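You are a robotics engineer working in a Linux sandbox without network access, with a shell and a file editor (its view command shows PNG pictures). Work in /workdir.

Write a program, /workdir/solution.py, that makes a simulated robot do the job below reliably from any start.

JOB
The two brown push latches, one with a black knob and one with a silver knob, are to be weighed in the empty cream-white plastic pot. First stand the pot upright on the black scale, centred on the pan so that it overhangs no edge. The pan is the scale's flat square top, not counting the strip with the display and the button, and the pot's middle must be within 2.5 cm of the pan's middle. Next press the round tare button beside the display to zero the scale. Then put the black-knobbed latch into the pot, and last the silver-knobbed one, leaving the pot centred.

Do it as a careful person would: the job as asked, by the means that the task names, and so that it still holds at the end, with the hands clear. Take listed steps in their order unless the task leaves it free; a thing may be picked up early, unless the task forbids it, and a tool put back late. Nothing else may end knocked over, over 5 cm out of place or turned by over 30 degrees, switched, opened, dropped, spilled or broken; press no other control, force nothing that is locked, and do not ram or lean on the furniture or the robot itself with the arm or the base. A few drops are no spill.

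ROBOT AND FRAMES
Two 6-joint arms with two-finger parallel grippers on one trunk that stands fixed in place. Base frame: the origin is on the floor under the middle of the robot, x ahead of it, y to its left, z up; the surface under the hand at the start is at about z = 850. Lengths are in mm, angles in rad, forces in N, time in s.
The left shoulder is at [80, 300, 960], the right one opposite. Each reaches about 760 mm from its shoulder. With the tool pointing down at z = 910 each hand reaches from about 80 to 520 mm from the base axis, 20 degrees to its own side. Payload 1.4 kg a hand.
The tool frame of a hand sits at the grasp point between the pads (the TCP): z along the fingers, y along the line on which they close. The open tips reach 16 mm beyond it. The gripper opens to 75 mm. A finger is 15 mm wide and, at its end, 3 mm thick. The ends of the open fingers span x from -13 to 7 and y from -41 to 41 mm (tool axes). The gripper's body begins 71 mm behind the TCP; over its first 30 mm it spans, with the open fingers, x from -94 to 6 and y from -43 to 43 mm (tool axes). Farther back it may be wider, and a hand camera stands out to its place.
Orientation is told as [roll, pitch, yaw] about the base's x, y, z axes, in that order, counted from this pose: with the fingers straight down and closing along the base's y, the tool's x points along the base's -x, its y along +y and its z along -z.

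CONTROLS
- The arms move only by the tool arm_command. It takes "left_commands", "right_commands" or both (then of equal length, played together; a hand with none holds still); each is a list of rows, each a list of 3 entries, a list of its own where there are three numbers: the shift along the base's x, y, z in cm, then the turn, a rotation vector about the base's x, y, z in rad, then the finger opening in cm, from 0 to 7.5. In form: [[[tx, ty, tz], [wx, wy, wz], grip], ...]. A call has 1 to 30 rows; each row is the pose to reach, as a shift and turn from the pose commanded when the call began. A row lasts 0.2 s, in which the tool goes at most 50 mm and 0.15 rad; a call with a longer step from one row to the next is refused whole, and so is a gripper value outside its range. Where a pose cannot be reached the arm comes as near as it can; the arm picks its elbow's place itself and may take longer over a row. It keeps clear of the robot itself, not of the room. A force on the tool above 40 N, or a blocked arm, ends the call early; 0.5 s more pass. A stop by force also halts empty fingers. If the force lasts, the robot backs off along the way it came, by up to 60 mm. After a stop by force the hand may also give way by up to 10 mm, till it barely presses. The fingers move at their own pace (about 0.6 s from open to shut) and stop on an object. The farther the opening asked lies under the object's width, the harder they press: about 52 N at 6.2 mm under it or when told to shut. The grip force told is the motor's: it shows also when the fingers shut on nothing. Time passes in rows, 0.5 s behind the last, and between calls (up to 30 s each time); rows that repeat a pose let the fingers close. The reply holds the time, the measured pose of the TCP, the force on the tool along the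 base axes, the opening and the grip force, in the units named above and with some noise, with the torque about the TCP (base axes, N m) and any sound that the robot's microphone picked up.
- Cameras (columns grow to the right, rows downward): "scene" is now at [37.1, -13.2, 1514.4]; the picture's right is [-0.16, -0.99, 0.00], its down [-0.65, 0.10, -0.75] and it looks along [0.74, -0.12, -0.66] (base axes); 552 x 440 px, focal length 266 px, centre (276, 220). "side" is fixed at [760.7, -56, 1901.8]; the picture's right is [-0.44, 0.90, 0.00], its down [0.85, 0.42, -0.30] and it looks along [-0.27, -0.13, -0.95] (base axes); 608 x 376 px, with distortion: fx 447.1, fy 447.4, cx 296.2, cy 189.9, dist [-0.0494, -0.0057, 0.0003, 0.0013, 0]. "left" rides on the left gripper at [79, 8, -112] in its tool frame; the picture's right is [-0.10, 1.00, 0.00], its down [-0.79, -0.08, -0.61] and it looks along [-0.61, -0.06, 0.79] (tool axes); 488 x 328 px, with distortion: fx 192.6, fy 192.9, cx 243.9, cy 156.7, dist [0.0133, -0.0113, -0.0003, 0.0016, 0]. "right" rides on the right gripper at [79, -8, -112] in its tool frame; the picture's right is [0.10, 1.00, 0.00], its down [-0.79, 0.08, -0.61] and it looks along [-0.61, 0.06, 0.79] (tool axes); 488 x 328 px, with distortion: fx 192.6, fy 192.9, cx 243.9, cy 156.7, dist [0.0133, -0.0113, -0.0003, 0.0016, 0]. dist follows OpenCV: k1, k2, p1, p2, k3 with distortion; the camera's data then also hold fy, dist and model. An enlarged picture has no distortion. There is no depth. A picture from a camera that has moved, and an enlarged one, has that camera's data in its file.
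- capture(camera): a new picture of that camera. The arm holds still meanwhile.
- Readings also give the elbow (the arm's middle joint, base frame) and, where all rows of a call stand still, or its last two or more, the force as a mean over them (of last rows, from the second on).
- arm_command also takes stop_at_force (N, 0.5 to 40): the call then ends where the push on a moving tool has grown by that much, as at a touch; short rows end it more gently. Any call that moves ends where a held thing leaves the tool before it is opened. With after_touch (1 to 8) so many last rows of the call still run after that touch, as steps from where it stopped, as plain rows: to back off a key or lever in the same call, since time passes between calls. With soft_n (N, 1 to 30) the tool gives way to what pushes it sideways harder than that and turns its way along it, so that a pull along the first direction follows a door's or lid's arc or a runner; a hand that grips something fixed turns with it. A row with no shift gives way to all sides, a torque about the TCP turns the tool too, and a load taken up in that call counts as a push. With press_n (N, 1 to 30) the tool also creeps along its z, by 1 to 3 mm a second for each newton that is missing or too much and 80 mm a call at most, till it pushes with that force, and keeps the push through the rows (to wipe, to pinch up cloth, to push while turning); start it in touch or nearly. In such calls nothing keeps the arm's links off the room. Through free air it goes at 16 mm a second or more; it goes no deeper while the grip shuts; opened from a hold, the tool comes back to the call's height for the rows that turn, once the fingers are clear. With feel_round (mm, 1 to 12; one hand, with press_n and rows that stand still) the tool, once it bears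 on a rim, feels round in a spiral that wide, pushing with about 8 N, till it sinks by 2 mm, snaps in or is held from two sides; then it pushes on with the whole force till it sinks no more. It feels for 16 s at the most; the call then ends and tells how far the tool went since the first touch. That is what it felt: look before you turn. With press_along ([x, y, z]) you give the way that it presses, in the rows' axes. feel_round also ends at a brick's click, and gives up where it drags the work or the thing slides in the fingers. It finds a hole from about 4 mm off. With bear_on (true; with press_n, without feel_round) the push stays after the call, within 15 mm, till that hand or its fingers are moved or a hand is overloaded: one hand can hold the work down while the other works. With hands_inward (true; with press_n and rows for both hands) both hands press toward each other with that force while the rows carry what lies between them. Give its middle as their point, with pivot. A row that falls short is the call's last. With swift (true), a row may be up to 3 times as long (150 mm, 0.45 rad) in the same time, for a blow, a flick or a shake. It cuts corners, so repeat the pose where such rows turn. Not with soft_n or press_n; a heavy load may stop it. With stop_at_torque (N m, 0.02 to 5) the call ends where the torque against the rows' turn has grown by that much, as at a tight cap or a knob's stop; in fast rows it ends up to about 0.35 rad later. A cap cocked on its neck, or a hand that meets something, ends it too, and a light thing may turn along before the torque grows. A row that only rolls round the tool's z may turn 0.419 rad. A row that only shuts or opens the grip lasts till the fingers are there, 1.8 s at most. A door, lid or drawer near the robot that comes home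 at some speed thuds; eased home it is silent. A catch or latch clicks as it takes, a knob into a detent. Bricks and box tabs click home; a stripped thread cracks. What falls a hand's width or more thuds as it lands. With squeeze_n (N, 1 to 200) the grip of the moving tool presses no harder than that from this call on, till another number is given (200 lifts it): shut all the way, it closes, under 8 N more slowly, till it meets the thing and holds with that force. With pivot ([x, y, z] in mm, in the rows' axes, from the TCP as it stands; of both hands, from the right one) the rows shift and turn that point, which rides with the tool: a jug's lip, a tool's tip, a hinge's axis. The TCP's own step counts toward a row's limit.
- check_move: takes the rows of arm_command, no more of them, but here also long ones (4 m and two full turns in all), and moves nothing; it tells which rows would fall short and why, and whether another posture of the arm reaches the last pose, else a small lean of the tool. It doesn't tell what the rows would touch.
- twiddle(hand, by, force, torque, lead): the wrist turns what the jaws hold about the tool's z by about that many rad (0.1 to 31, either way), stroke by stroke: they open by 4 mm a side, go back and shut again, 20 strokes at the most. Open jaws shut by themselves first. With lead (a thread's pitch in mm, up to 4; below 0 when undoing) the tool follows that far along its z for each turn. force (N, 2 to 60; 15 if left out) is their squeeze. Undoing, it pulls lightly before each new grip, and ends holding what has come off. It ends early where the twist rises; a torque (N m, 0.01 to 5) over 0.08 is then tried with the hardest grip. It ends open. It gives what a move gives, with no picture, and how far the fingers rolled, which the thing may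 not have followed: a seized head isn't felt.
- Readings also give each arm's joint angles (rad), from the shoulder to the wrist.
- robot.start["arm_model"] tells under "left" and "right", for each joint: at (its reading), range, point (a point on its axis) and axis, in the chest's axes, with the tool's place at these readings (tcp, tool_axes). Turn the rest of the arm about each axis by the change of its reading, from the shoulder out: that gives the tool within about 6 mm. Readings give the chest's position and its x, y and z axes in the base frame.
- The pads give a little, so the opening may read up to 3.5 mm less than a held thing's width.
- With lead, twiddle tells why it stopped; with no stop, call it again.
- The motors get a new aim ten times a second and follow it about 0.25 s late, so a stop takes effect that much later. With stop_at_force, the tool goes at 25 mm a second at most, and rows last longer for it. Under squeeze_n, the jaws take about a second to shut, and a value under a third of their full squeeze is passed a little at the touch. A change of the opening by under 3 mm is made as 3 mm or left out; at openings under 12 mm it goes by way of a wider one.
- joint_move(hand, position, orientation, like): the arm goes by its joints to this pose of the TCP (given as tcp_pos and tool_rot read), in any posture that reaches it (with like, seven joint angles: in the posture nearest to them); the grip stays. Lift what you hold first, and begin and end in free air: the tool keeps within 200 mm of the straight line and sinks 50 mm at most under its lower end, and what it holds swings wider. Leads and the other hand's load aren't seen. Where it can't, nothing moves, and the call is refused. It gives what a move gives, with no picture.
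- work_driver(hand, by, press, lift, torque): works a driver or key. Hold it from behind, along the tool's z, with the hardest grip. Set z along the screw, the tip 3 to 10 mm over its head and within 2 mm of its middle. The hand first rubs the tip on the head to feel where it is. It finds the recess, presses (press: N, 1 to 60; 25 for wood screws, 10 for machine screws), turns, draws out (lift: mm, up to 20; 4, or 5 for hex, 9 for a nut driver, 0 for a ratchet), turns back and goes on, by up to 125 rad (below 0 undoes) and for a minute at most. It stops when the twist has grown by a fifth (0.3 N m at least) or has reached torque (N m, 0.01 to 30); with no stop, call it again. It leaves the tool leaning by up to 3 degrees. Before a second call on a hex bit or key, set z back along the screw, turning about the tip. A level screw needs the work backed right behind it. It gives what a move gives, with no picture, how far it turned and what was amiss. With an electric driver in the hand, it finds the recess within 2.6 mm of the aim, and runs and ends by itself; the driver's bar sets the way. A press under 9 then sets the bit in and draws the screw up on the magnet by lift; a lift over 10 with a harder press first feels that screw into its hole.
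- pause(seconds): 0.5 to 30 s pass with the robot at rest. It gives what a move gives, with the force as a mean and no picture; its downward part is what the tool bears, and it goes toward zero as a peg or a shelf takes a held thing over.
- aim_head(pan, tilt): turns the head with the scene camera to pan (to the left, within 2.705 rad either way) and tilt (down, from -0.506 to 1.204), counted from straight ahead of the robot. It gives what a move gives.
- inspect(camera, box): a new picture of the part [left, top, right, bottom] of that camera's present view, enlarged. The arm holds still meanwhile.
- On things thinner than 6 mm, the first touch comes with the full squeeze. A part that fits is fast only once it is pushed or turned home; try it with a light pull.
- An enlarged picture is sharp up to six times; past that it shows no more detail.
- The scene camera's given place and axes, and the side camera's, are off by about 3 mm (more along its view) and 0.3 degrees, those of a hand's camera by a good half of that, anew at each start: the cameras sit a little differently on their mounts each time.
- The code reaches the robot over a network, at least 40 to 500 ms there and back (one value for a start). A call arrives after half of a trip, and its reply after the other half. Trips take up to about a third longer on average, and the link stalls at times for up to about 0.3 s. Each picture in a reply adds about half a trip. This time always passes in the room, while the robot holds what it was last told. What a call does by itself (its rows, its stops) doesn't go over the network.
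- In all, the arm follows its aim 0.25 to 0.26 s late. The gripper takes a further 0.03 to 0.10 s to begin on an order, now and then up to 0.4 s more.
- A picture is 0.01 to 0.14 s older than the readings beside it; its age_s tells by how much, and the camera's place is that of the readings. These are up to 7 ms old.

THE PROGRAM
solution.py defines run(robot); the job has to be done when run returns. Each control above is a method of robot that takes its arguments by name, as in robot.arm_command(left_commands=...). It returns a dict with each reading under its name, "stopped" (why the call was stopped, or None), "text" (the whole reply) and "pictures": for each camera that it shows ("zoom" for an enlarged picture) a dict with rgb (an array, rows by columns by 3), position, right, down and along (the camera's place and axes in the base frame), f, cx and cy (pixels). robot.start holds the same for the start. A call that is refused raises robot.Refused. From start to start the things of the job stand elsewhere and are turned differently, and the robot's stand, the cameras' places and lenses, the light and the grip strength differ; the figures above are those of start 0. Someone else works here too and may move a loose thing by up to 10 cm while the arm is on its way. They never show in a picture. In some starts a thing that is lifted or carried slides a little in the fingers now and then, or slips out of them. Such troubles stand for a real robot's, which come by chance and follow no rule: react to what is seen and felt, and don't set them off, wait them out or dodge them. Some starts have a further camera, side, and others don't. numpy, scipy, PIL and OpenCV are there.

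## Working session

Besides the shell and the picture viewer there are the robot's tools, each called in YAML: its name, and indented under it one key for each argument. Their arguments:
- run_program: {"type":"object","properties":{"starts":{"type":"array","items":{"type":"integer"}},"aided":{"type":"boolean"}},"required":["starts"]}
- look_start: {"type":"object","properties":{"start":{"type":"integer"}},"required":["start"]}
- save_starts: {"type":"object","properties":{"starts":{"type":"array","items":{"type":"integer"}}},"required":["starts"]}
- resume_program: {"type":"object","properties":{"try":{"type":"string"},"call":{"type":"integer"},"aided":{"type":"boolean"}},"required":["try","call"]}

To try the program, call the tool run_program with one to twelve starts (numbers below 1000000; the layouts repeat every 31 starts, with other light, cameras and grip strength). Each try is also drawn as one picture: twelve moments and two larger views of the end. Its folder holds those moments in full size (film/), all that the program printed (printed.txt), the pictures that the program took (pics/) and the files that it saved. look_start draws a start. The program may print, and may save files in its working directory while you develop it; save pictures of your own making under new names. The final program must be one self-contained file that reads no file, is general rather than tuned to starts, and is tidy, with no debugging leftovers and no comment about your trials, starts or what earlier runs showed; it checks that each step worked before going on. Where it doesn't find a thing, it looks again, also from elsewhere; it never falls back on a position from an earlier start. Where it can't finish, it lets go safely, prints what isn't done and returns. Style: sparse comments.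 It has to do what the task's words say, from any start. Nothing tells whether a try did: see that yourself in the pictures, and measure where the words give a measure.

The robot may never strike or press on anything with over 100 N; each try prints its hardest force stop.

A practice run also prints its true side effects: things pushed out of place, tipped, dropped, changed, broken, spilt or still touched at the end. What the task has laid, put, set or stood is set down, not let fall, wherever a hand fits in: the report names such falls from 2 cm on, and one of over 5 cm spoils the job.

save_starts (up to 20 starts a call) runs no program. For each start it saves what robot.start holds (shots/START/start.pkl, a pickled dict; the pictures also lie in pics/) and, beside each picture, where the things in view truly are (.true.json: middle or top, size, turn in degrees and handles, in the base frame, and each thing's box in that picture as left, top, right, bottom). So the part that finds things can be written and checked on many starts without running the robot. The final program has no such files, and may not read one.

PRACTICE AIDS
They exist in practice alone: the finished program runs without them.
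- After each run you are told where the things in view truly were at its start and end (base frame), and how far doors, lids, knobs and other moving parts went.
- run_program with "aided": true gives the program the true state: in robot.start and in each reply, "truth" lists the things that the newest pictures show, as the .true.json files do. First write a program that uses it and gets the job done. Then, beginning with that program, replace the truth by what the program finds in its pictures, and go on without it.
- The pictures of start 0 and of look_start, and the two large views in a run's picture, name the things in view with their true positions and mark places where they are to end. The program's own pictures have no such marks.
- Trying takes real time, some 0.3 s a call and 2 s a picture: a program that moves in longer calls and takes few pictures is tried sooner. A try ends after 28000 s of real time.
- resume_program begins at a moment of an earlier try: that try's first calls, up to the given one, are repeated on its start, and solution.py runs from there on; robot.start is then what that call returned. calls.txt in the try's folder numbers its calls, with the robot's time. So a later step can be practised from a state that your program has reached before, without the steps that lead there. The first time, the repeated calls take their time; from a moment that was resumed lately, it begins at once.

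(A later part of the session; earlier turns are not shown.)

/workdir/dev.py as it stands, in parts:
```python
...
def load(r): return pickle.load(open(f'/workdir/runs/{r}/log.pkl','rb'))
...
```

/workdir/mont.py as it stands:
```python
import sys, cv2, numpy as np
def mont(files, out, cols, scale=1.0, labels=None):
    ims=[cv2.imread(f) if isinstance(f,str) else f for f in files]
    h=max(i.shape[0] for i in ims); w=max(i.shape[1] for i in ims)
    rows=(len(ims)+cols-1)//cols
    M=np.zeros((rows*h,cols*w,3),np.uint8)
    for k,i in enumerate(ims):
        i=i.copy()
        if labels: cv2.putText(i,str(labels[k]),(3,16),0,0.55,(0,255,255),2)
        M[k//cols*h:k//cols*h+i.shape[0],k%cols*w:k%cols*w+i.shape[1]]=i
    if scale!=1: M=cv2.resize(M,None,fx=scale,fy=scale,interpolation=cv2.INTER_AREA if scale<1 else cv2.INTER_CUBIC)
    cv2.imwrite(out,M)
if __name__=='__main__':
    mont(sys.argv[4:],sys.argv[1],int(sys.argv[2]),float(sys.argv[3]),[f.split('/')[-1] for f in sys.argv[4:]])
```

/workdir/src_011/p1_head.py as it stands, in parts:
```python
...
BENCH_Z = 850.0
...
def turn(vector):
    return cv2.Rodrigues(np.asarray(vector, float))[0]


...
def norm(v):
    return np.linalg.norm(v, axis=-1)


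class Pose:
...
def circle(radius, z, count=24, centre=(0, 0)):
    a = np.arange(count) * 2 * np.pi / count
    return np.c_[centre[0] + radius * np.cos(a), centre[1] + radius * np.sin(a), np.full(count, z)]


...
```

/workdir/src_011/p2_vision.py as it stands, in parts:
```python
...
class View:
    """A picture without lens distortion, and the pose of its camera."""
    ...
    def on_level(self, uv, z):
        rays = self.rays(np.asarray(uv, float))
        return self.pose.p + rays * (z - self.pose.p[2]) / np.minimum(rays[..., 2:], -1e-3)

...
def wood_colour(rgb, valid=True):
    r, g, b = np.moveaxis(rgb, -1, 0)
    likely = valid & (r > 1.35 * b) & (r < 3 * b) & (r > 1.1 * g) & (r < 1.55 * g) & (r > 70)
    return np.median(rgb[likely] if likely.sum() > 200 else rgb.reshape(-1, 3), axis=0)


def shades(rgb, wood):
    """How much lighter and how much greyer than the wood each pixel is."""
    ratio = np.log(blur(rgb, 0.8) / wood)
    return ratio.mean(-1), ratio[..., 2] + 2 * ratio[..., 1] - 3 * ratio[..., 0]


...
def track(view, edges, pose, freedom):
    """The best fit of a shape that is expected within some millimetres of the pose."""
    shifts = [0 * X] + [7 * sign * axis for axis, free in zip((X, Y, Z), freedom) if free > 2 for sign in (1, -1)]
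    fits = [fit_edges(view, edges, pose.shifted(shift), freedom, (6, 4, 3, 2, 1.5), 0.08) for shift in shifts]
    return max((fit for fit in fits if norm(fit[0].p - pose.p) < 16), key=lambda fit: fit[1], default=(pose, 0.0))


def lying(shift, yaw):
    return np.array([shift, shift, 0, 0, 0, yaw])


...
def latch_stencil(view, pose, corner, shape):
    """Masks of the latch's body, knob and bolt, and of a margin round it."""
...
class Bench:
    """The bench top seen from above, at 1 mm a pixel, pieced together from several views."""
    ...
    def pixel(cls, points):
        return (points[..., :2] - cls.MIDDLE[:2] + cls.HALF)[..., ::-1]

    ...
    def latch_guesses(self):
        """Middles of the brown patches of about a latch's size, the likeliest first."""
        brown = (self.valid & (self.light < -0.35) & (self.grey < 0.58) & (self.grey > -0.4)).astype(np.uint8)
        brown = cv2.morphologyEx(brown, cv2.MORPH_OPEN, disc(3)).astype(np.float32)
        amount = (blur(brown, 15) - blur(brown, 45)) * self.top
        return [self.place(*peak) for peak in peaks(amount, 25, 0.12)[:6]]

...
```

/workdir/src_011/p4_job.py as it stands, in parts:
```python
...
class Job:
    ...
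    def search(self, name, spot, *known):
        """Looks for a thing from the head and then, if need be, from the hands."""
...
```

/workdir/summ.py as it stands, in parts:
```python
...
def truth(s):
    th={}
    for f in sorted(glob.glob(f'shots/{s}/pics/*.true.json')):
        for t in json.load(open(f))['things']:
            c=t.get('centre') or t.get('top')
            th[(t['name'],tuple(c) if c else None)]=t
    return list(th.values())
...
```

View /workdir/v/a.png

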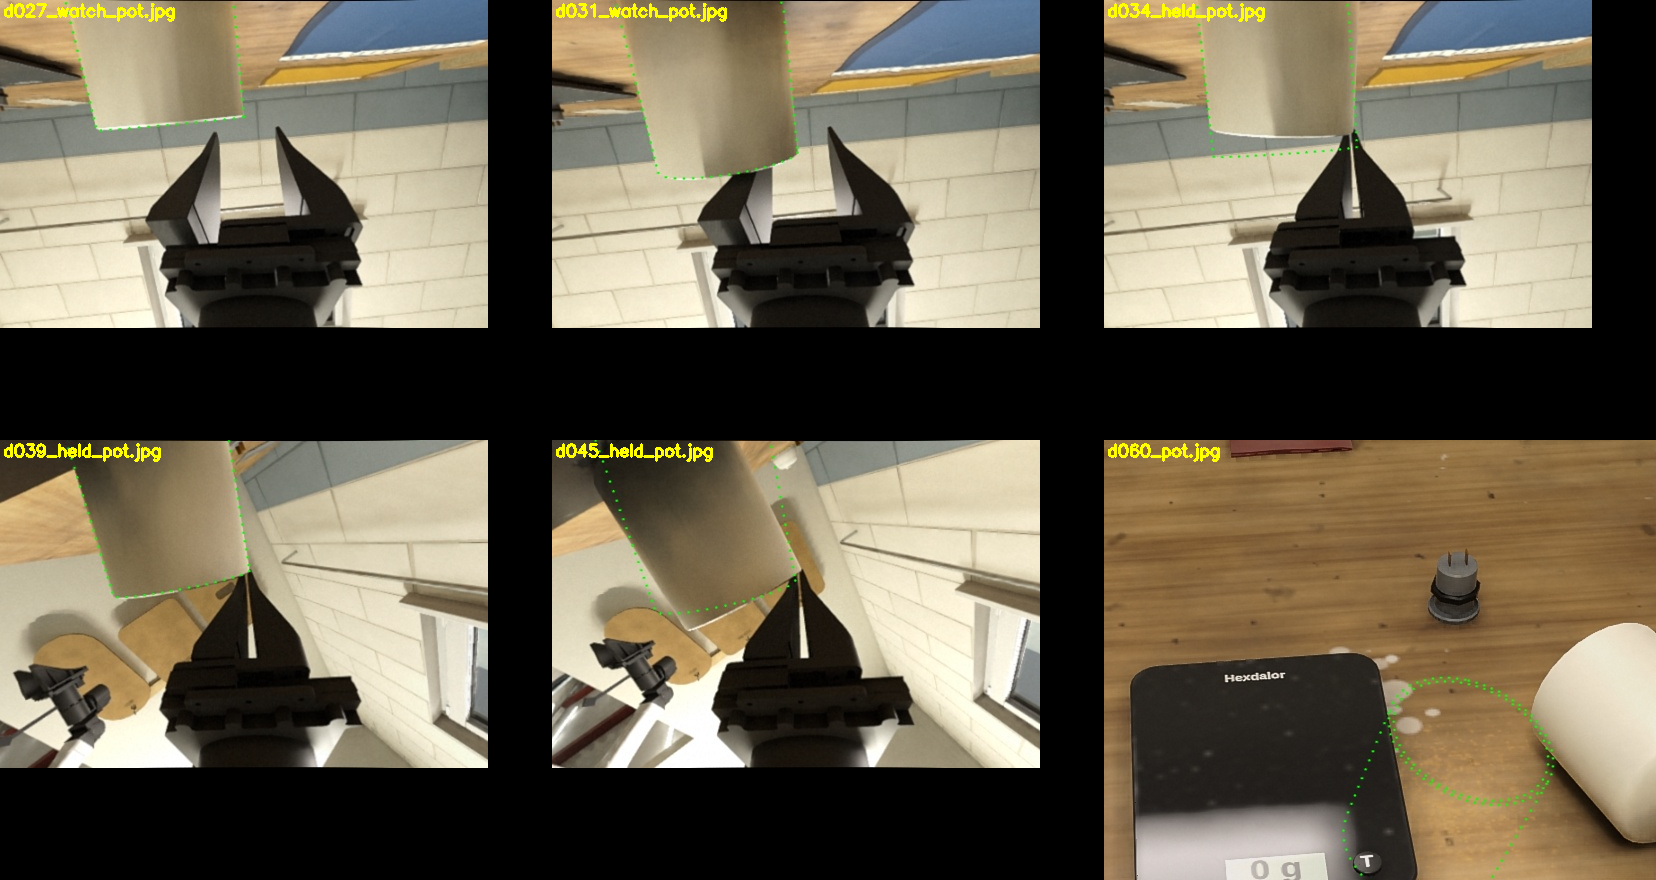

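```bash
cd /workdir && cat > holds.py <<'E'
import sys,glob,re
kind=sys.argv[2]
for d in sorted(glob.glob(f'/workdir/runs/{sys.argv[1]}')):
    cur=None
    for l in open(d+'/notes.txt'):
        l=l.strip()
        m=re.search(r' (pot|latch) plan.*pitch (\d+)',l)
        if m:
            if cur and len(cur)>2: print(' '.join(cur))
            cur=[d.split('/')[-1].replace('start',''),'p'+m.group(2)] if m.group(1)==kind else None; last=None
        if ' tare plan' in l:
            if cur and len(cur)>2: print(' '.join(cur))
            cur=None
        if cur is None: continue
        m=re.search(r' g0 -> .* op ([\d.]+) gf (\d+)',l)
        if m and (last is None or abs(float(m.group(1))-last)>0.25): last=float(m.group(1)); cur.append('op'+m.group(1))
        m=re.search(r'held \w+ .* ([\d.]+) \[([^\]]*)\]$',l)
        if m:
            v=[float(x) for x in m.group(2).split()]; s=sum(x*x for x in v[:3])**.5; r=sum(x*x for x in v[3:])**.5
            cur.append('(%s'%m.group(1)[1:]+(' %.0f,%.0f,%.0f r%.2f)'%(*v[:3],r) if s>2.5 or r>0.06 else ')'))
        if 'left the tool' in l and 'setback' in l: cur.append('OUT')
        if 'setback the fingers' in l: cur.append('MISS')
    if cur and len(cur)>2: print(' '.join(cur))
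E
python holds.py '01[01]_*' pot; python holds.py '01[01]_*' latch | grep -v "011_44"
```

```text
010_20 p45 op4.2 (.86 -0,-2,-3 r0.02) op3.6 (.91 -4,-1,7 r0.07) (.93)
010_28 p65 op5.4 (.97) (.97) (.96)
010_29 p65 op7.0 op6.6 (.93 2,-5,-6 r0.04) (.93) op5.2 (.00 -4,2,8 r0.06)
010_4 p45 op4.5 op4.9 (.70 -3,1,-5 r0.05) op4.5 (.98) (.99)
010_6 p65 op5.4 (.90 1,-3,-5 r0.02) (.97) (.97)
010_7 p35 op2.9 (.71 6,-1,-5 r0.00) op2.6 (.89 -3,-1,4 r0.05) (.88)
011_41 p45 op4.8 (.94 2,-1,-4 r0.02) (.94) (.94)
011_42 p35 op4.3 (.75) (.89) (.85)
011_43 p65 op7.5 op7.2 (.67 -2,-3,-5 r0.05) (.77) (.77)
011_44 p35 op4.5 (.75 -2,2,-2 r0.01) (.79) (.80)
011_45 p65 op6.2 (.83 2,-2,-2 r0.02) op5.5 (.96 -3,1,8 r0.05) (.96)
011_48 p35 op3.2 (.52 -1,-2,-5 r0.03) (.68) (.72)
011_49 p55 op5.4 (.97 1,-5,-5 r0.02) (.98) (.97)
011_49 p55 op5.3 (.98 -1,0,-3 r0.05) (.98)
011_50 p55 op5.4 (.64 -1,4,-5 r0.05) (.87 2,0,-1 r0.02) (.87)
011_52 p45 op4.8 (.96 -2,-1,-7 r0.05) (.97) (.98)
011_55 p45 op4.2 (.80 1,1,-7 r0.06) (.95) (.96)
011_57 p55 op4.6 (.97 -0,-1,-5 r0.05) (.99) (.96)
011_61 p65 op6.5 op1.7 (.58 -1,8,13 r0.14) (.97 10,-11,-4 r0.17) op2.1 (.28 -3,-6,-9 r0.02) op0.0 OUT
010_20 p25 op33.2 (.88) (.84 -4,0,7 r0.13) (.87)
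010_20 p52 op33.2 (.44 -4,-2,-1 r0.21) (.43 3,1,0 r0.22) (.43 1,-2,-12 r0.18)
010_28 p25 op33.3 (.90 -1,-1,3 r0.02) (.90) (.77 0,1,-1 r0.18)
010_28 p48 op24.6 (.88 1,1,-0 r0.10) (.81 0,-2,4 r0.10) (.81)
010_29 p15 op33.3 (.78) (.83 1,0,-2 r0.07) (.88)
010_29 p42 op0.0 MISS
010_29 p42 op33.3 (.87 1,-1,2 r0.17) (.82 -1,1,-5 r0.13) (.93 -1,1,1 r0.10)
010_4 p5 op33.2 op32.9 (.58 3,-1,3 r0.26) (.78 -0,3,14 r0.04) (.80 -1,-1,2 r0.27)
010_4 p15 op33.6 (.86 -3,0,-1 r0.04) op33.2 (.82) (.83 1,-0,1 r0.08)
010_6 p35 op32.8 (.86 -5,-1,0 r0.06) (.92) (.94)
010_6 p35 op33.1 (.84 -4,-1,0 r0.07) (.79) (.75)
010_7 p15 op33.4 (.74 1,3,6 r0.25) op33.0 op4.5 OUT op0.0
010_7 p25 op33.1 (.88 3,1,4 r0.10) (.89 1,-0,13 r0.21) (.92)
010_7 p52 op24.6 (.88 7,-1,0 r0.17) (.90 1,-1,3 r0.06) (.89)
011_41 p15 op32.8 (.88 -0,-1,-1 r0.15) (.77 -0,-1,1 r0.24) (.83 -0,0,1 r0.10)
011_41 p25 op33.3 op0.0 OUT
011_41 p25 op33.3 (.75 -1,-2,-1 r0.09) (.83 0,1,-1 r0.08) (.79 0,-1,-0 r0.08)
011_42 p5 op33.1 (.83 -2,1,-0 r0.21) (.80 1,-0,-0 r0.10) (.80)
011_42 p42 op24.5 (.83 3,3,-3 r0.28) op0.0 OUT
011_42 p42 op23.8 (.44 0,-0,5 r0.16) (.48 -0,3,5 r0.26) (.50 3,0,-2 r0.25) op22.7 op21.6
011_43 p15 op33.2 (.84 -0,1,3 r0.19) (.75 -1,-0,3 r0.07) (.82 -0,-0,1 r0.15)
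011_43 p48 op32.8 (.88 -4,1,3 r0.19) (.82) (.75)
011_45 p25 op33.2 (.41 7,2,-12 r0.70) (.45 -1,-2,-3 r0.44) (.41 0,7,-5 r0.34)
011_45 p42 op32.9 (.60 -7,-2,8 r0.30) (.73 -2,1,-3 r0.17) (.71 -3,-0,1 r0.10)
011_48 p15 op33.4 (.91 5,-1,-3 r0.04) (.91 -0,-0,2 r0.13) (.87)
011_48 p52 op24.7 (.75) (.80) (.89)
011_49 p5 op33.3 (.97 1,-0,-4 r0.02) (.89) (.92)
011_49 p42 op33.0 (.81 4,-0,5 r0.20) (.79 -2,1,-4 r0.16) (.79)
011_50 p25 op33.3 (.91 -1,0,-1 r0.06) (.90 -1,0,3 r0.09) (.85 1,0,-1 r0.17)
011_50 p25 op33.3 (.78 -4,-1,-0 r0.06) (.87) (.80 0,-1,-1 r0.10)
011_52 p52 op24.8 (.89) (.86) (.83)
011_52 p48 op23.9 (.83 -2,0,3 r0.02) (.79) (.70)
011_55 p25 op33.2 (.85) (.90 -1,1,3 r0.21) (.85 1,-0,-1 r0.09)
011_55 p48 op32.8 op0.0 OUT
011_55 p48 op32.8 op24.8 OUT
011_55 p48 op33.0 (.55 -8,-1,0 r0.14) (.69 -2,3,3 r0.15) (.62)
011_57 p5 op33.7 (.87) op33.3 (.85 1,-1,2 r0.09) (.82)
011_57 p52 op32.7 (.50 1,-3,-10 r0.40) (.56 -4,2,1 r0.24) (.64 -3,1,3 r0.10)
```

```bash
cd /workdir && grep -v "^   \|fix\|plan cost" runs/011_start44/notes.txt | cut -c1-150 | sed -n 63,84p; python mont.py v/a.png 4 0.8 runs/011_start44/d018_latch.jpg runs/011_start44/d019_latch.jpg runs/011_start44/d020_latch.jpg runs/011_start44/d038_latch.jpg runs/011_start44/d088_latch.jpg runs/011_start44/d089_latch.jpg runs/011_start44/d042_latch.jpg runs/011_start44/d051_latch.jpg
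```

```text
114 latch [ 530.2 -179.9  857.3] rot[  -0.   -0. -112.] 0.61 0.40
115 latch [455.3 -90.9 867. ] rot[ 42. 101. 101.] 0.27 -0.38
116 latch [ 257.2 -103.   875.7] pitch 0 head -69 ydir -180/-0 0.58 nan
116 state 3.92 [ 2.9 -2.6] changed True tared True ['black', 'silver']
116 latch plan black right [257.1 -81.6 881.9] pitch 15 head -90 ydir -180/-0 34.00
120 watch latch [ 266.4 -103.   876.4] pitch 0 head -68 ydir 179/-0 0.40 [ 9.28  0.08  0.71 -0.   -0.   -0.01]
120 setback the latch is not where it was expected
128 scale [523.6  63.8 850. ] rot[-0. -0. -0.] 0.69
129 pot [544.5  61.2 868. ] rot[-0. -0. -0.] 0.91
130 display arr 0.03
131 latch [ 530.2 -179.9  857.3] rot[  -0.   -0. -112.] 0.61 0.38
132 latch [448.3 -93.4 881. ] rot[-115.  -23. -115.] 0.31 -0.29
133 latch [ 257.1 -103.   875.7] pitch 0 head -37 ydir 180/-0 0.58 nan
133 state 3.92 [ 2.9 -2.6] changed False tared True ['black', 'silver']
133 latch plan black right [257.1 -81.6 881.9] pitch 15 head -90 ydir 180/-0 34.00
137 watch latch [ 265.2 -104.2  876.5] pitch 0 head -38 ydir 180/-0 0.39 [ 8.03 -1.22  0.84 -0.    0.   -0.  ]
139 watch latch [ 267.8 -103.   888.9] pitch 0 head -39 ydir 180/-0 0.42 [ 2.65  1.17 12.38 -0.   -0.   -0.  ]
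142 watch latch [269.8 -94.5 893.3] pitch 0 head -11 ydir -180/-0 0.43 [ 2.02  8.49  4.37  0.   -0.    0.01]
143 at grip [-1.7 -0.8  5.5]
145 setback the fingers missed the latch
153 scale [523.6  63.8 850. ] rot[-0. -0. -0.] 0.69
154 pot [544.5  61.2 868. ] rot[-0. -0.  0.] 0.92
```

View /workdir/v/a.png

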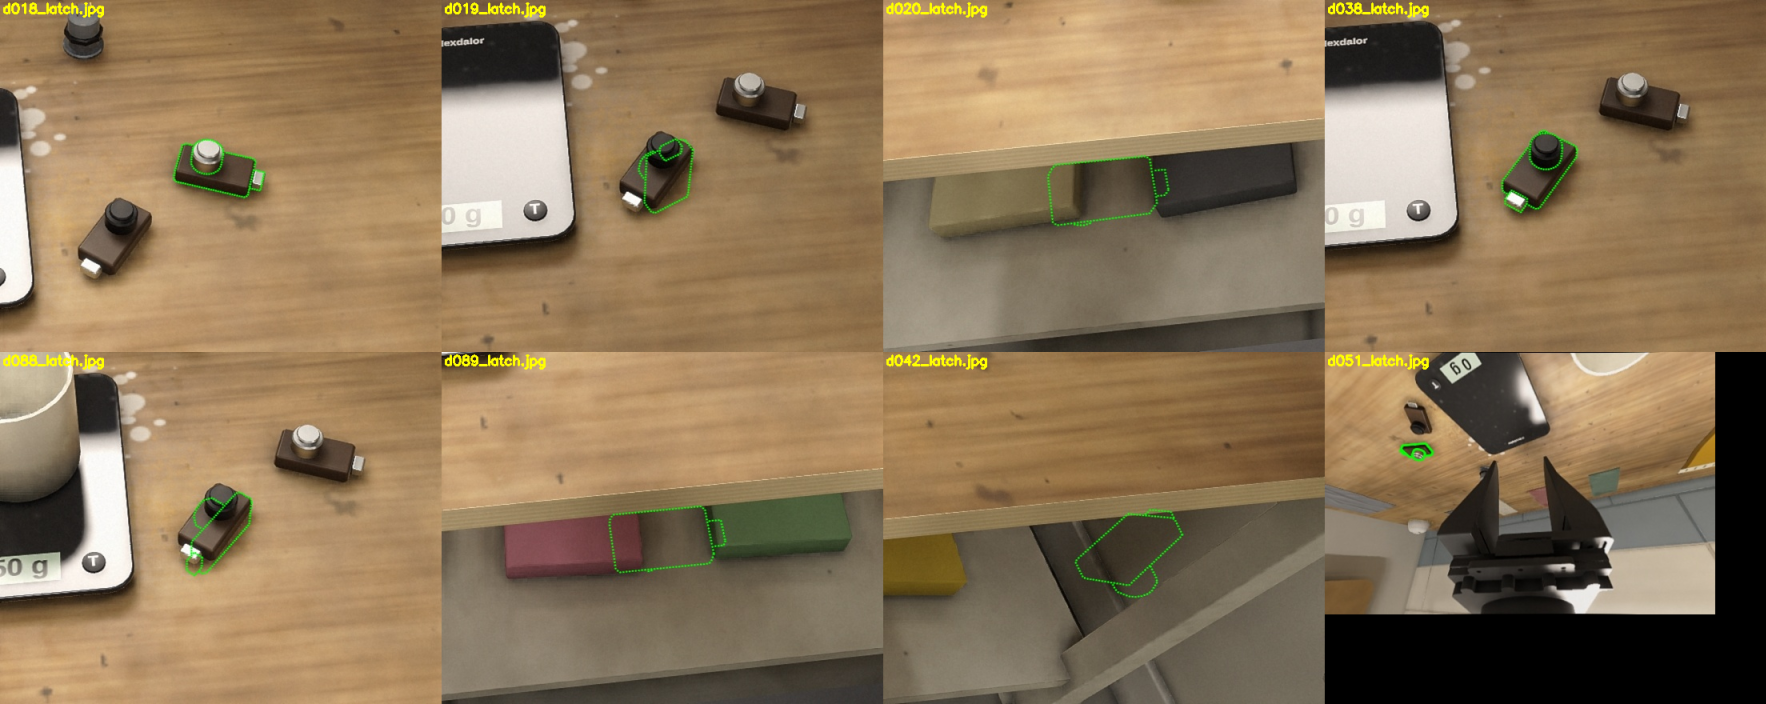

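```bash
cd /workdir
ls runs/011_start44 | grep -v "^d[0-9]" ; head -c 600 runs/011_start44/calls.txt; cat summ.py | head -30; cat > lset.py <<'E'
# first-survey zooms of each run, with the latch poses of that layout
from dev import *
import os,re,json
def first_survey(r):
    st,L=load(r); views=[]
    for k,(n,kw,o) in enumerate(L):
        if n=='arm_command' and views: break
        if n=='inspect' or (n=='capture' and kw['camera']=='scene'): views.append((k+1,list(o['pictures'].values())[0]))
    return views
if __name__=='__main__':
    out={}
    for d in sorted(glob.glob('runs/01*')):
        r=d.split('/')[-1]; out[r]=first_survey(r)
    pickle.dump(out,open('/tmp/first.pkl','wb')); print({r:len(v) for r,v in out.items()})
E
python lset.py
```

```text
calls.txt
film
film.png
log.pkl
notes.txt
pics
printed.txt
solution.py
1 3.0 s arm_command
2 6.4 s arm_command
3 9.3 s arm_command
4 12.7 s arm_command
5 13.8 s aim_head
6 13.9 s capture
7 14.0 s inspect
8 14.1 s inspect
9 14.2 s inspect
10 15.4 s inspect
11 16.5 s aim_head
12 16.6 s capture
13 16.7 s inspect
14 16.8 s inspect
15 16.9 s inspect
16 18.2 s inspect
17 18.4 s inspect
18 18.7 s inspect
19 19.1 s inspect
20 20.6 s inspect
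21 26.5 s arm_command
22 26.6 s capture
23 30.4 s arm_command
24 30.4 s capture
25 34.8 s arm_command
26 34.8 s capture
27 36.3 s arm_command
28 40.9 s arm_command
29 41.9 s aim_head
30 42.0 s capture
31 42.1 s inspect
32 42.2 s inspeimport pickle, json, glob, os, sys
def truth(s):
    th={}
    for f in sorted(glob.glob(f'shots/{s}/pics/*.true.json')):
        for t in json.load(open(f))['things']:
            c=t.get('centre') or t.get('top')
            th[(t['name'],tuple(c) if c else None)]=t
    return list(th.values())
if __name__=='__main__':
  for s in range(40):
    d=pickle.load(open(f'shots/{s}/start.pkl','rb'))
    print('==',s,list(d['pictures']),d['head pan, tilt'],d['chest position'],d['left_tcp_pos'],d['right_tcp_pos'],d['pictures']['scene']['rgb'].shape,d['pictures']['scene']['f'], d['pictures']['left']['f'])
    for t in sorted(truth(s),key=lambda t:t['name']):
        print('   ',t['name'],t.get('centre') or t.get('top'),t.get('size'),t.get('yaw'),t.get('tilt',''))
{'010_start20': 13, '010_start28': 13, '010_start29': 13, '010_start4': 13, '010_start6': 13, '010_start7': 13, '011_start41': 13, '011_start42': 13, '011_start43': 13, '011_start44': 14, '011_start45': 13, '011_start48': 13, '011_start49': 13, '011_start50': 13, '011_start52': 14, '011_start55': 13, '011_start57': 13, '011_start61': 13}
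```

```bash
cd /workdir && for r in 011_start45 011_start57 010_start4 010_start7 011_start42 010_start20; do grep -H "held latch" runs/$r/notes.txt | awk -F'[:/ ]' '{printf "%s ", $4}'; echo $r; done; python - <<'E'
import glob,cv2,numpy as np
rows=[]
for r,sel in (('011_start45',slice(0,6)),('011_start57',slice(3,6)),('010_start4',slice(0,3)),('010_start7',slice(1,4)),('011_start42',slice(4,7))):
    for f in sorted(glob.glob(f'runs/{r}/d*_held_latch.jpg'))[sel]:
        im=cv2.imread(f); h,w=im.shape[:2]; c=cv2.resize(im[int(h*.08):int(h*.62),int(w*.3):int(w*.72)],(300,260),interpolation=cv2.INTER_CUBIC)
        cv2.putText(c,r[4:].replace('start','')+' '+f.split('/')[-1][1:4],(2,14),0,0.5,(0,255,255),1); rows.append(c)
cv2.imwrite('v/a.png',np.vstack([np.hstack(rows[k:k+6]) for k in range(0,18,6)]))
E
```

```text
118 122 127 160 164 167 011_start45
101 104 107 139 142 144 011_start57
97 100 103 138 142 145 010_start4
101 140 143 146 179 183 187 010_start7
100 103 107 142 171 174 179 011_start42
120 125 128 163 166 170 010_start20
```

View /workdir/v/a.png

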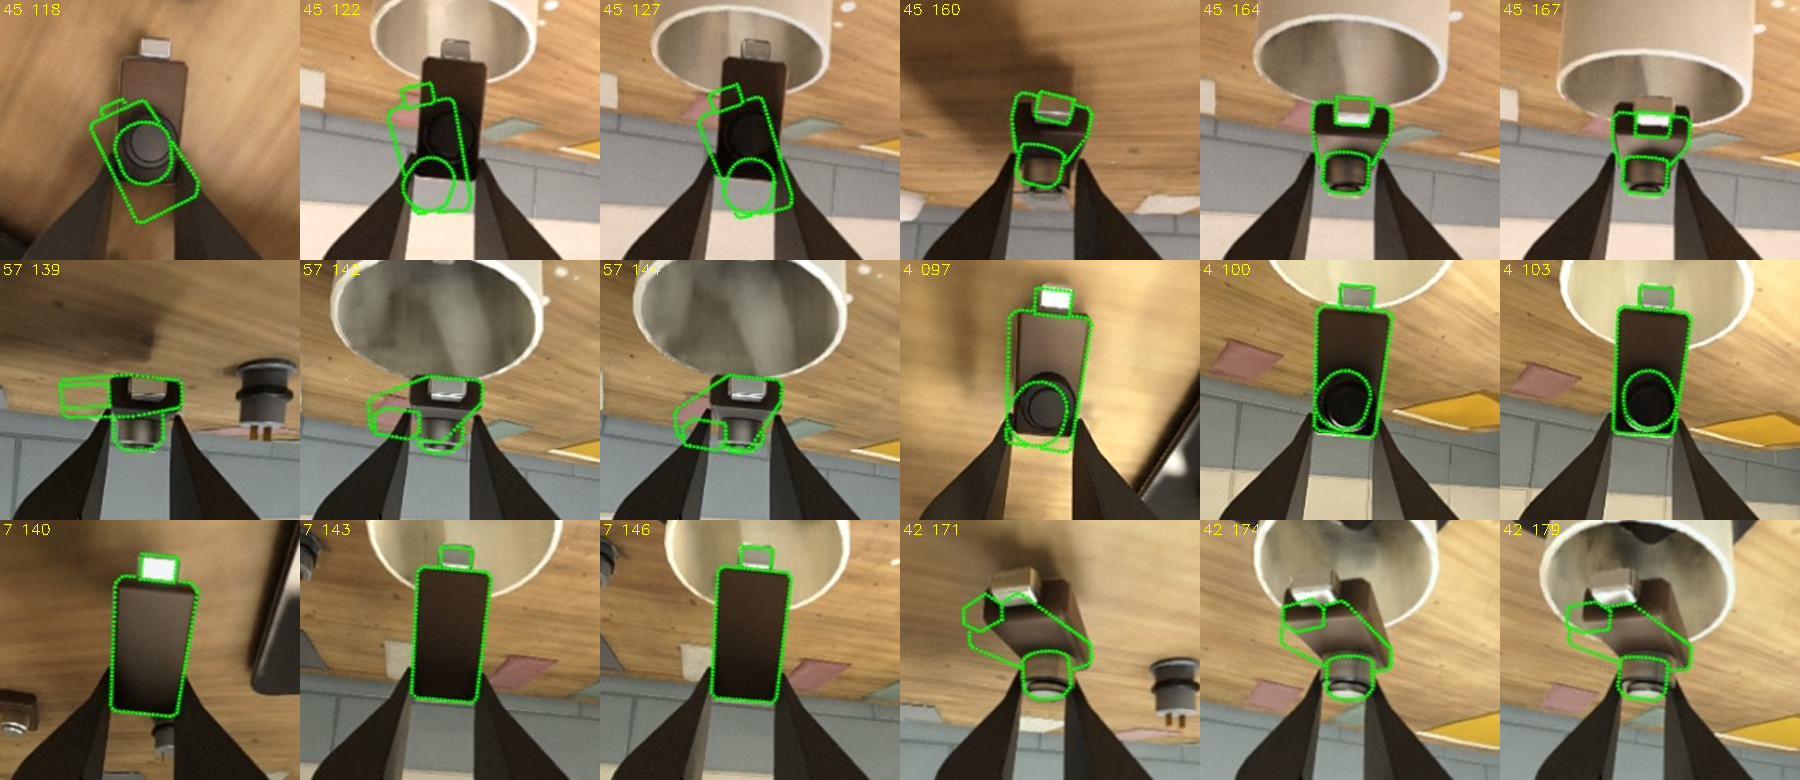

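```bash
cd /workdir
cat > lstat.py <<'E'
from dev import *
F=pickle.load(open('/tmp/first.pkl','rb'))
tops=[]
for r,views in F.items():
    s=int(r.split('start')[1])%31; T=[t for t in truth(s) if t['name']=='push latch']
    B=Bench([View(p) for k,p in views[5:9]])
    if r[-2:] in('44','61','41','t7'):
        im=np.uint8(np.clip(B.rgb,0,255))[...,::-1].copy(); im[B.top==0]//=3
        for g in B.latch_guesses(): cv2.circle(im,tuple(np.int32(B.pixel(g))),30,(0,255,0),2)
        tops.append(cv2.resize(im,None,fx=.55,fy=.55)[::-1,::-1])
    out=[]
    for k,p in views[11:13]:
        v=View(p); c=v.on_level(v.size/2,BENCH_Z); t=min(T,key=lambda t:norm(np.array(t['centre'][:2])-c[:2]))
        pose,met=track(v,latch_edges,Pose([*t['centre'][:2],857.3],turn(Z*np.radians(t['yaw']))),lying(8,.2))
        light,grey=shades(v.rgb,wood_colour(v.rgb)); m=latch_stencil(v,pose,0,light.shape)
        out.append('met %.2f body L%s G%s knob %.2f bolt %.2f/%.2f'%(met,np.percentile(light[m[0]],[50,85]).round(2).tolist(),np.percentile(grey[m[0]],[50,85]).round(2).tolist(),np.percentile(light[m[1]],70),np.median(light[m[2]]),np.median(grey[m[2]])))
    print(r[4:],' | '.join(out))
cv2.imwrite('v/a.png',np.vstack([np.hstack(tops[:2]),np.hstack(tops[2:4])]))
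E
python lstat.py
```

```text
start20 met 0.88 body L[-0.7, -0.6] G[0.04, 0.13] knob 0.11 bolt -0.37/0.47 | met 0.97 body L[-0.78, -0.62] G[-0.04, 0.07] knob -0.92 bolt 0.25/0.80
start28 met 0.74 body L[-0.86, -0.7] G[-0.08, 0.04] knob 0.18 bolt -0.11/0.67 | met 0.98 body L[-0.91, -0.72] G[-0.06, 0.03] knob -1.13 bolt 0.08/0.89
start29 met 0.87 body L[-0.86, -0.67] G[-0.05, 0.05] knob 0.23 bolt 0.11/0.82 | met 0.96 body L[-0.77, -0.56] G[-0.04, 0.06] knob -0.88 bolt 0.23/0.83
start4 met 0.90 body L[-0.69, -0.49] G[-0.1, 0.04] knob -0.86 bolt -0.18/0.63 | met 0.79 body L[-0.94, -0.72] G[-0.09, 0.05] knob 0.02 bolt -0.04/0.77
start6 met 0.88 body L[-0.78, -0.67] G[-0.04, 0.05] knob 0.22 bolt -0.15/0.61 | met 0.86 body L[-0.85, -0.67] G[-0.04, 0.06] knob -1.07 bolt -0.07/0.64
start7 met 0.84 body L[-0.87, -0.66] G[-0.01, 0.11] knob 0.15 bolt -0.01/0.83 | met 0.93 body L[-0.87, -0.61] G[-0.21, -0.05] knob -1.01 bolt -0.15/0.81
start41 met 0.94 body L[-0.8, -0.68] G[0.04, 0.12] knob -1.02 bolt 0.18/0.83 | met 0.89 body L[-0.82, -0.67] G[-0.03, 0.07] knob 0.21 bolt 0.07/0.85
start42 met 0.79 body L[-0.85, -0.65] G[-0.1, 0.04] knob 0.16 bolt -0.09/0.56 | met 0.92 body L[-0.79, -0.61] G[-0.09, 0.01] knob -0.92 bolt -0.03/0.63
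start43 met 0.77 body L[-0.83, -0.67] G[-0.11, 0.02] knob 0.17 bolt -0.07/0.62 | met 0.94 body L[-0.9, -0.68] G[-0.08, 0.03] knob -1.08 bolt 0.05/0.81
start44 met 0.90 body L[-0.73, -0.55] G[0.03, 0.18] knob 0.39 bolt 0.17/0.75 | met 0.90 body L[-0.54, -0.3] G[0.2, 0.38] knob -0.56 bolt 0.22/0.83
start45 met 0.87 body L[-0.74, -0.61] G[-0.08, 0.01] knob 0.21 bolt -0.19/0.64 | met 0.95 body L[-0.86, -0.6] G[-0.1, 0.04] knob -1.07 bolt 0.05/0.84Traceback (most recent call last):
  File "/workdir/lstat.py", line 16, in <module>
    out.append('met %.2f body L%s G%s knob %.2f bolt %.2f/%.2f'%(met,np.percentile(light[m[0]],[50,85]).round(2).tolist(),np.percentile(grey[m[0]],[50,85]).round(2).tolist(),np.percentile(light[m[1]],70),np.median(light[m[2]]),np.median(grey[m[2]])))
                                                                     ~~~~~~~~~~~~~^^^^^^^^^^^^^^^^^^^^^
    return _quantile_unchecked(
        a, q, axis, out, overwrite_input, method, keepdims, weights)
    return _ureduce(a,
                    func=_quantile_ureduce_func,
    ...<5 lines>...
                    overwrite_input=overwrite_input,
                    method=method)
    r = func(a, **kwargs)
    result = _quantile(arr,
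                       quantiles=q,
    ...<2 lines>...
                       out=out,
                       weights=wgt)
    slices_having_nans = np.isnan(arr[-1, ...])
                                  ~~~^^^^^^^^^
IndexError: index -1 is out of bounds for axis 0 with size 0
```

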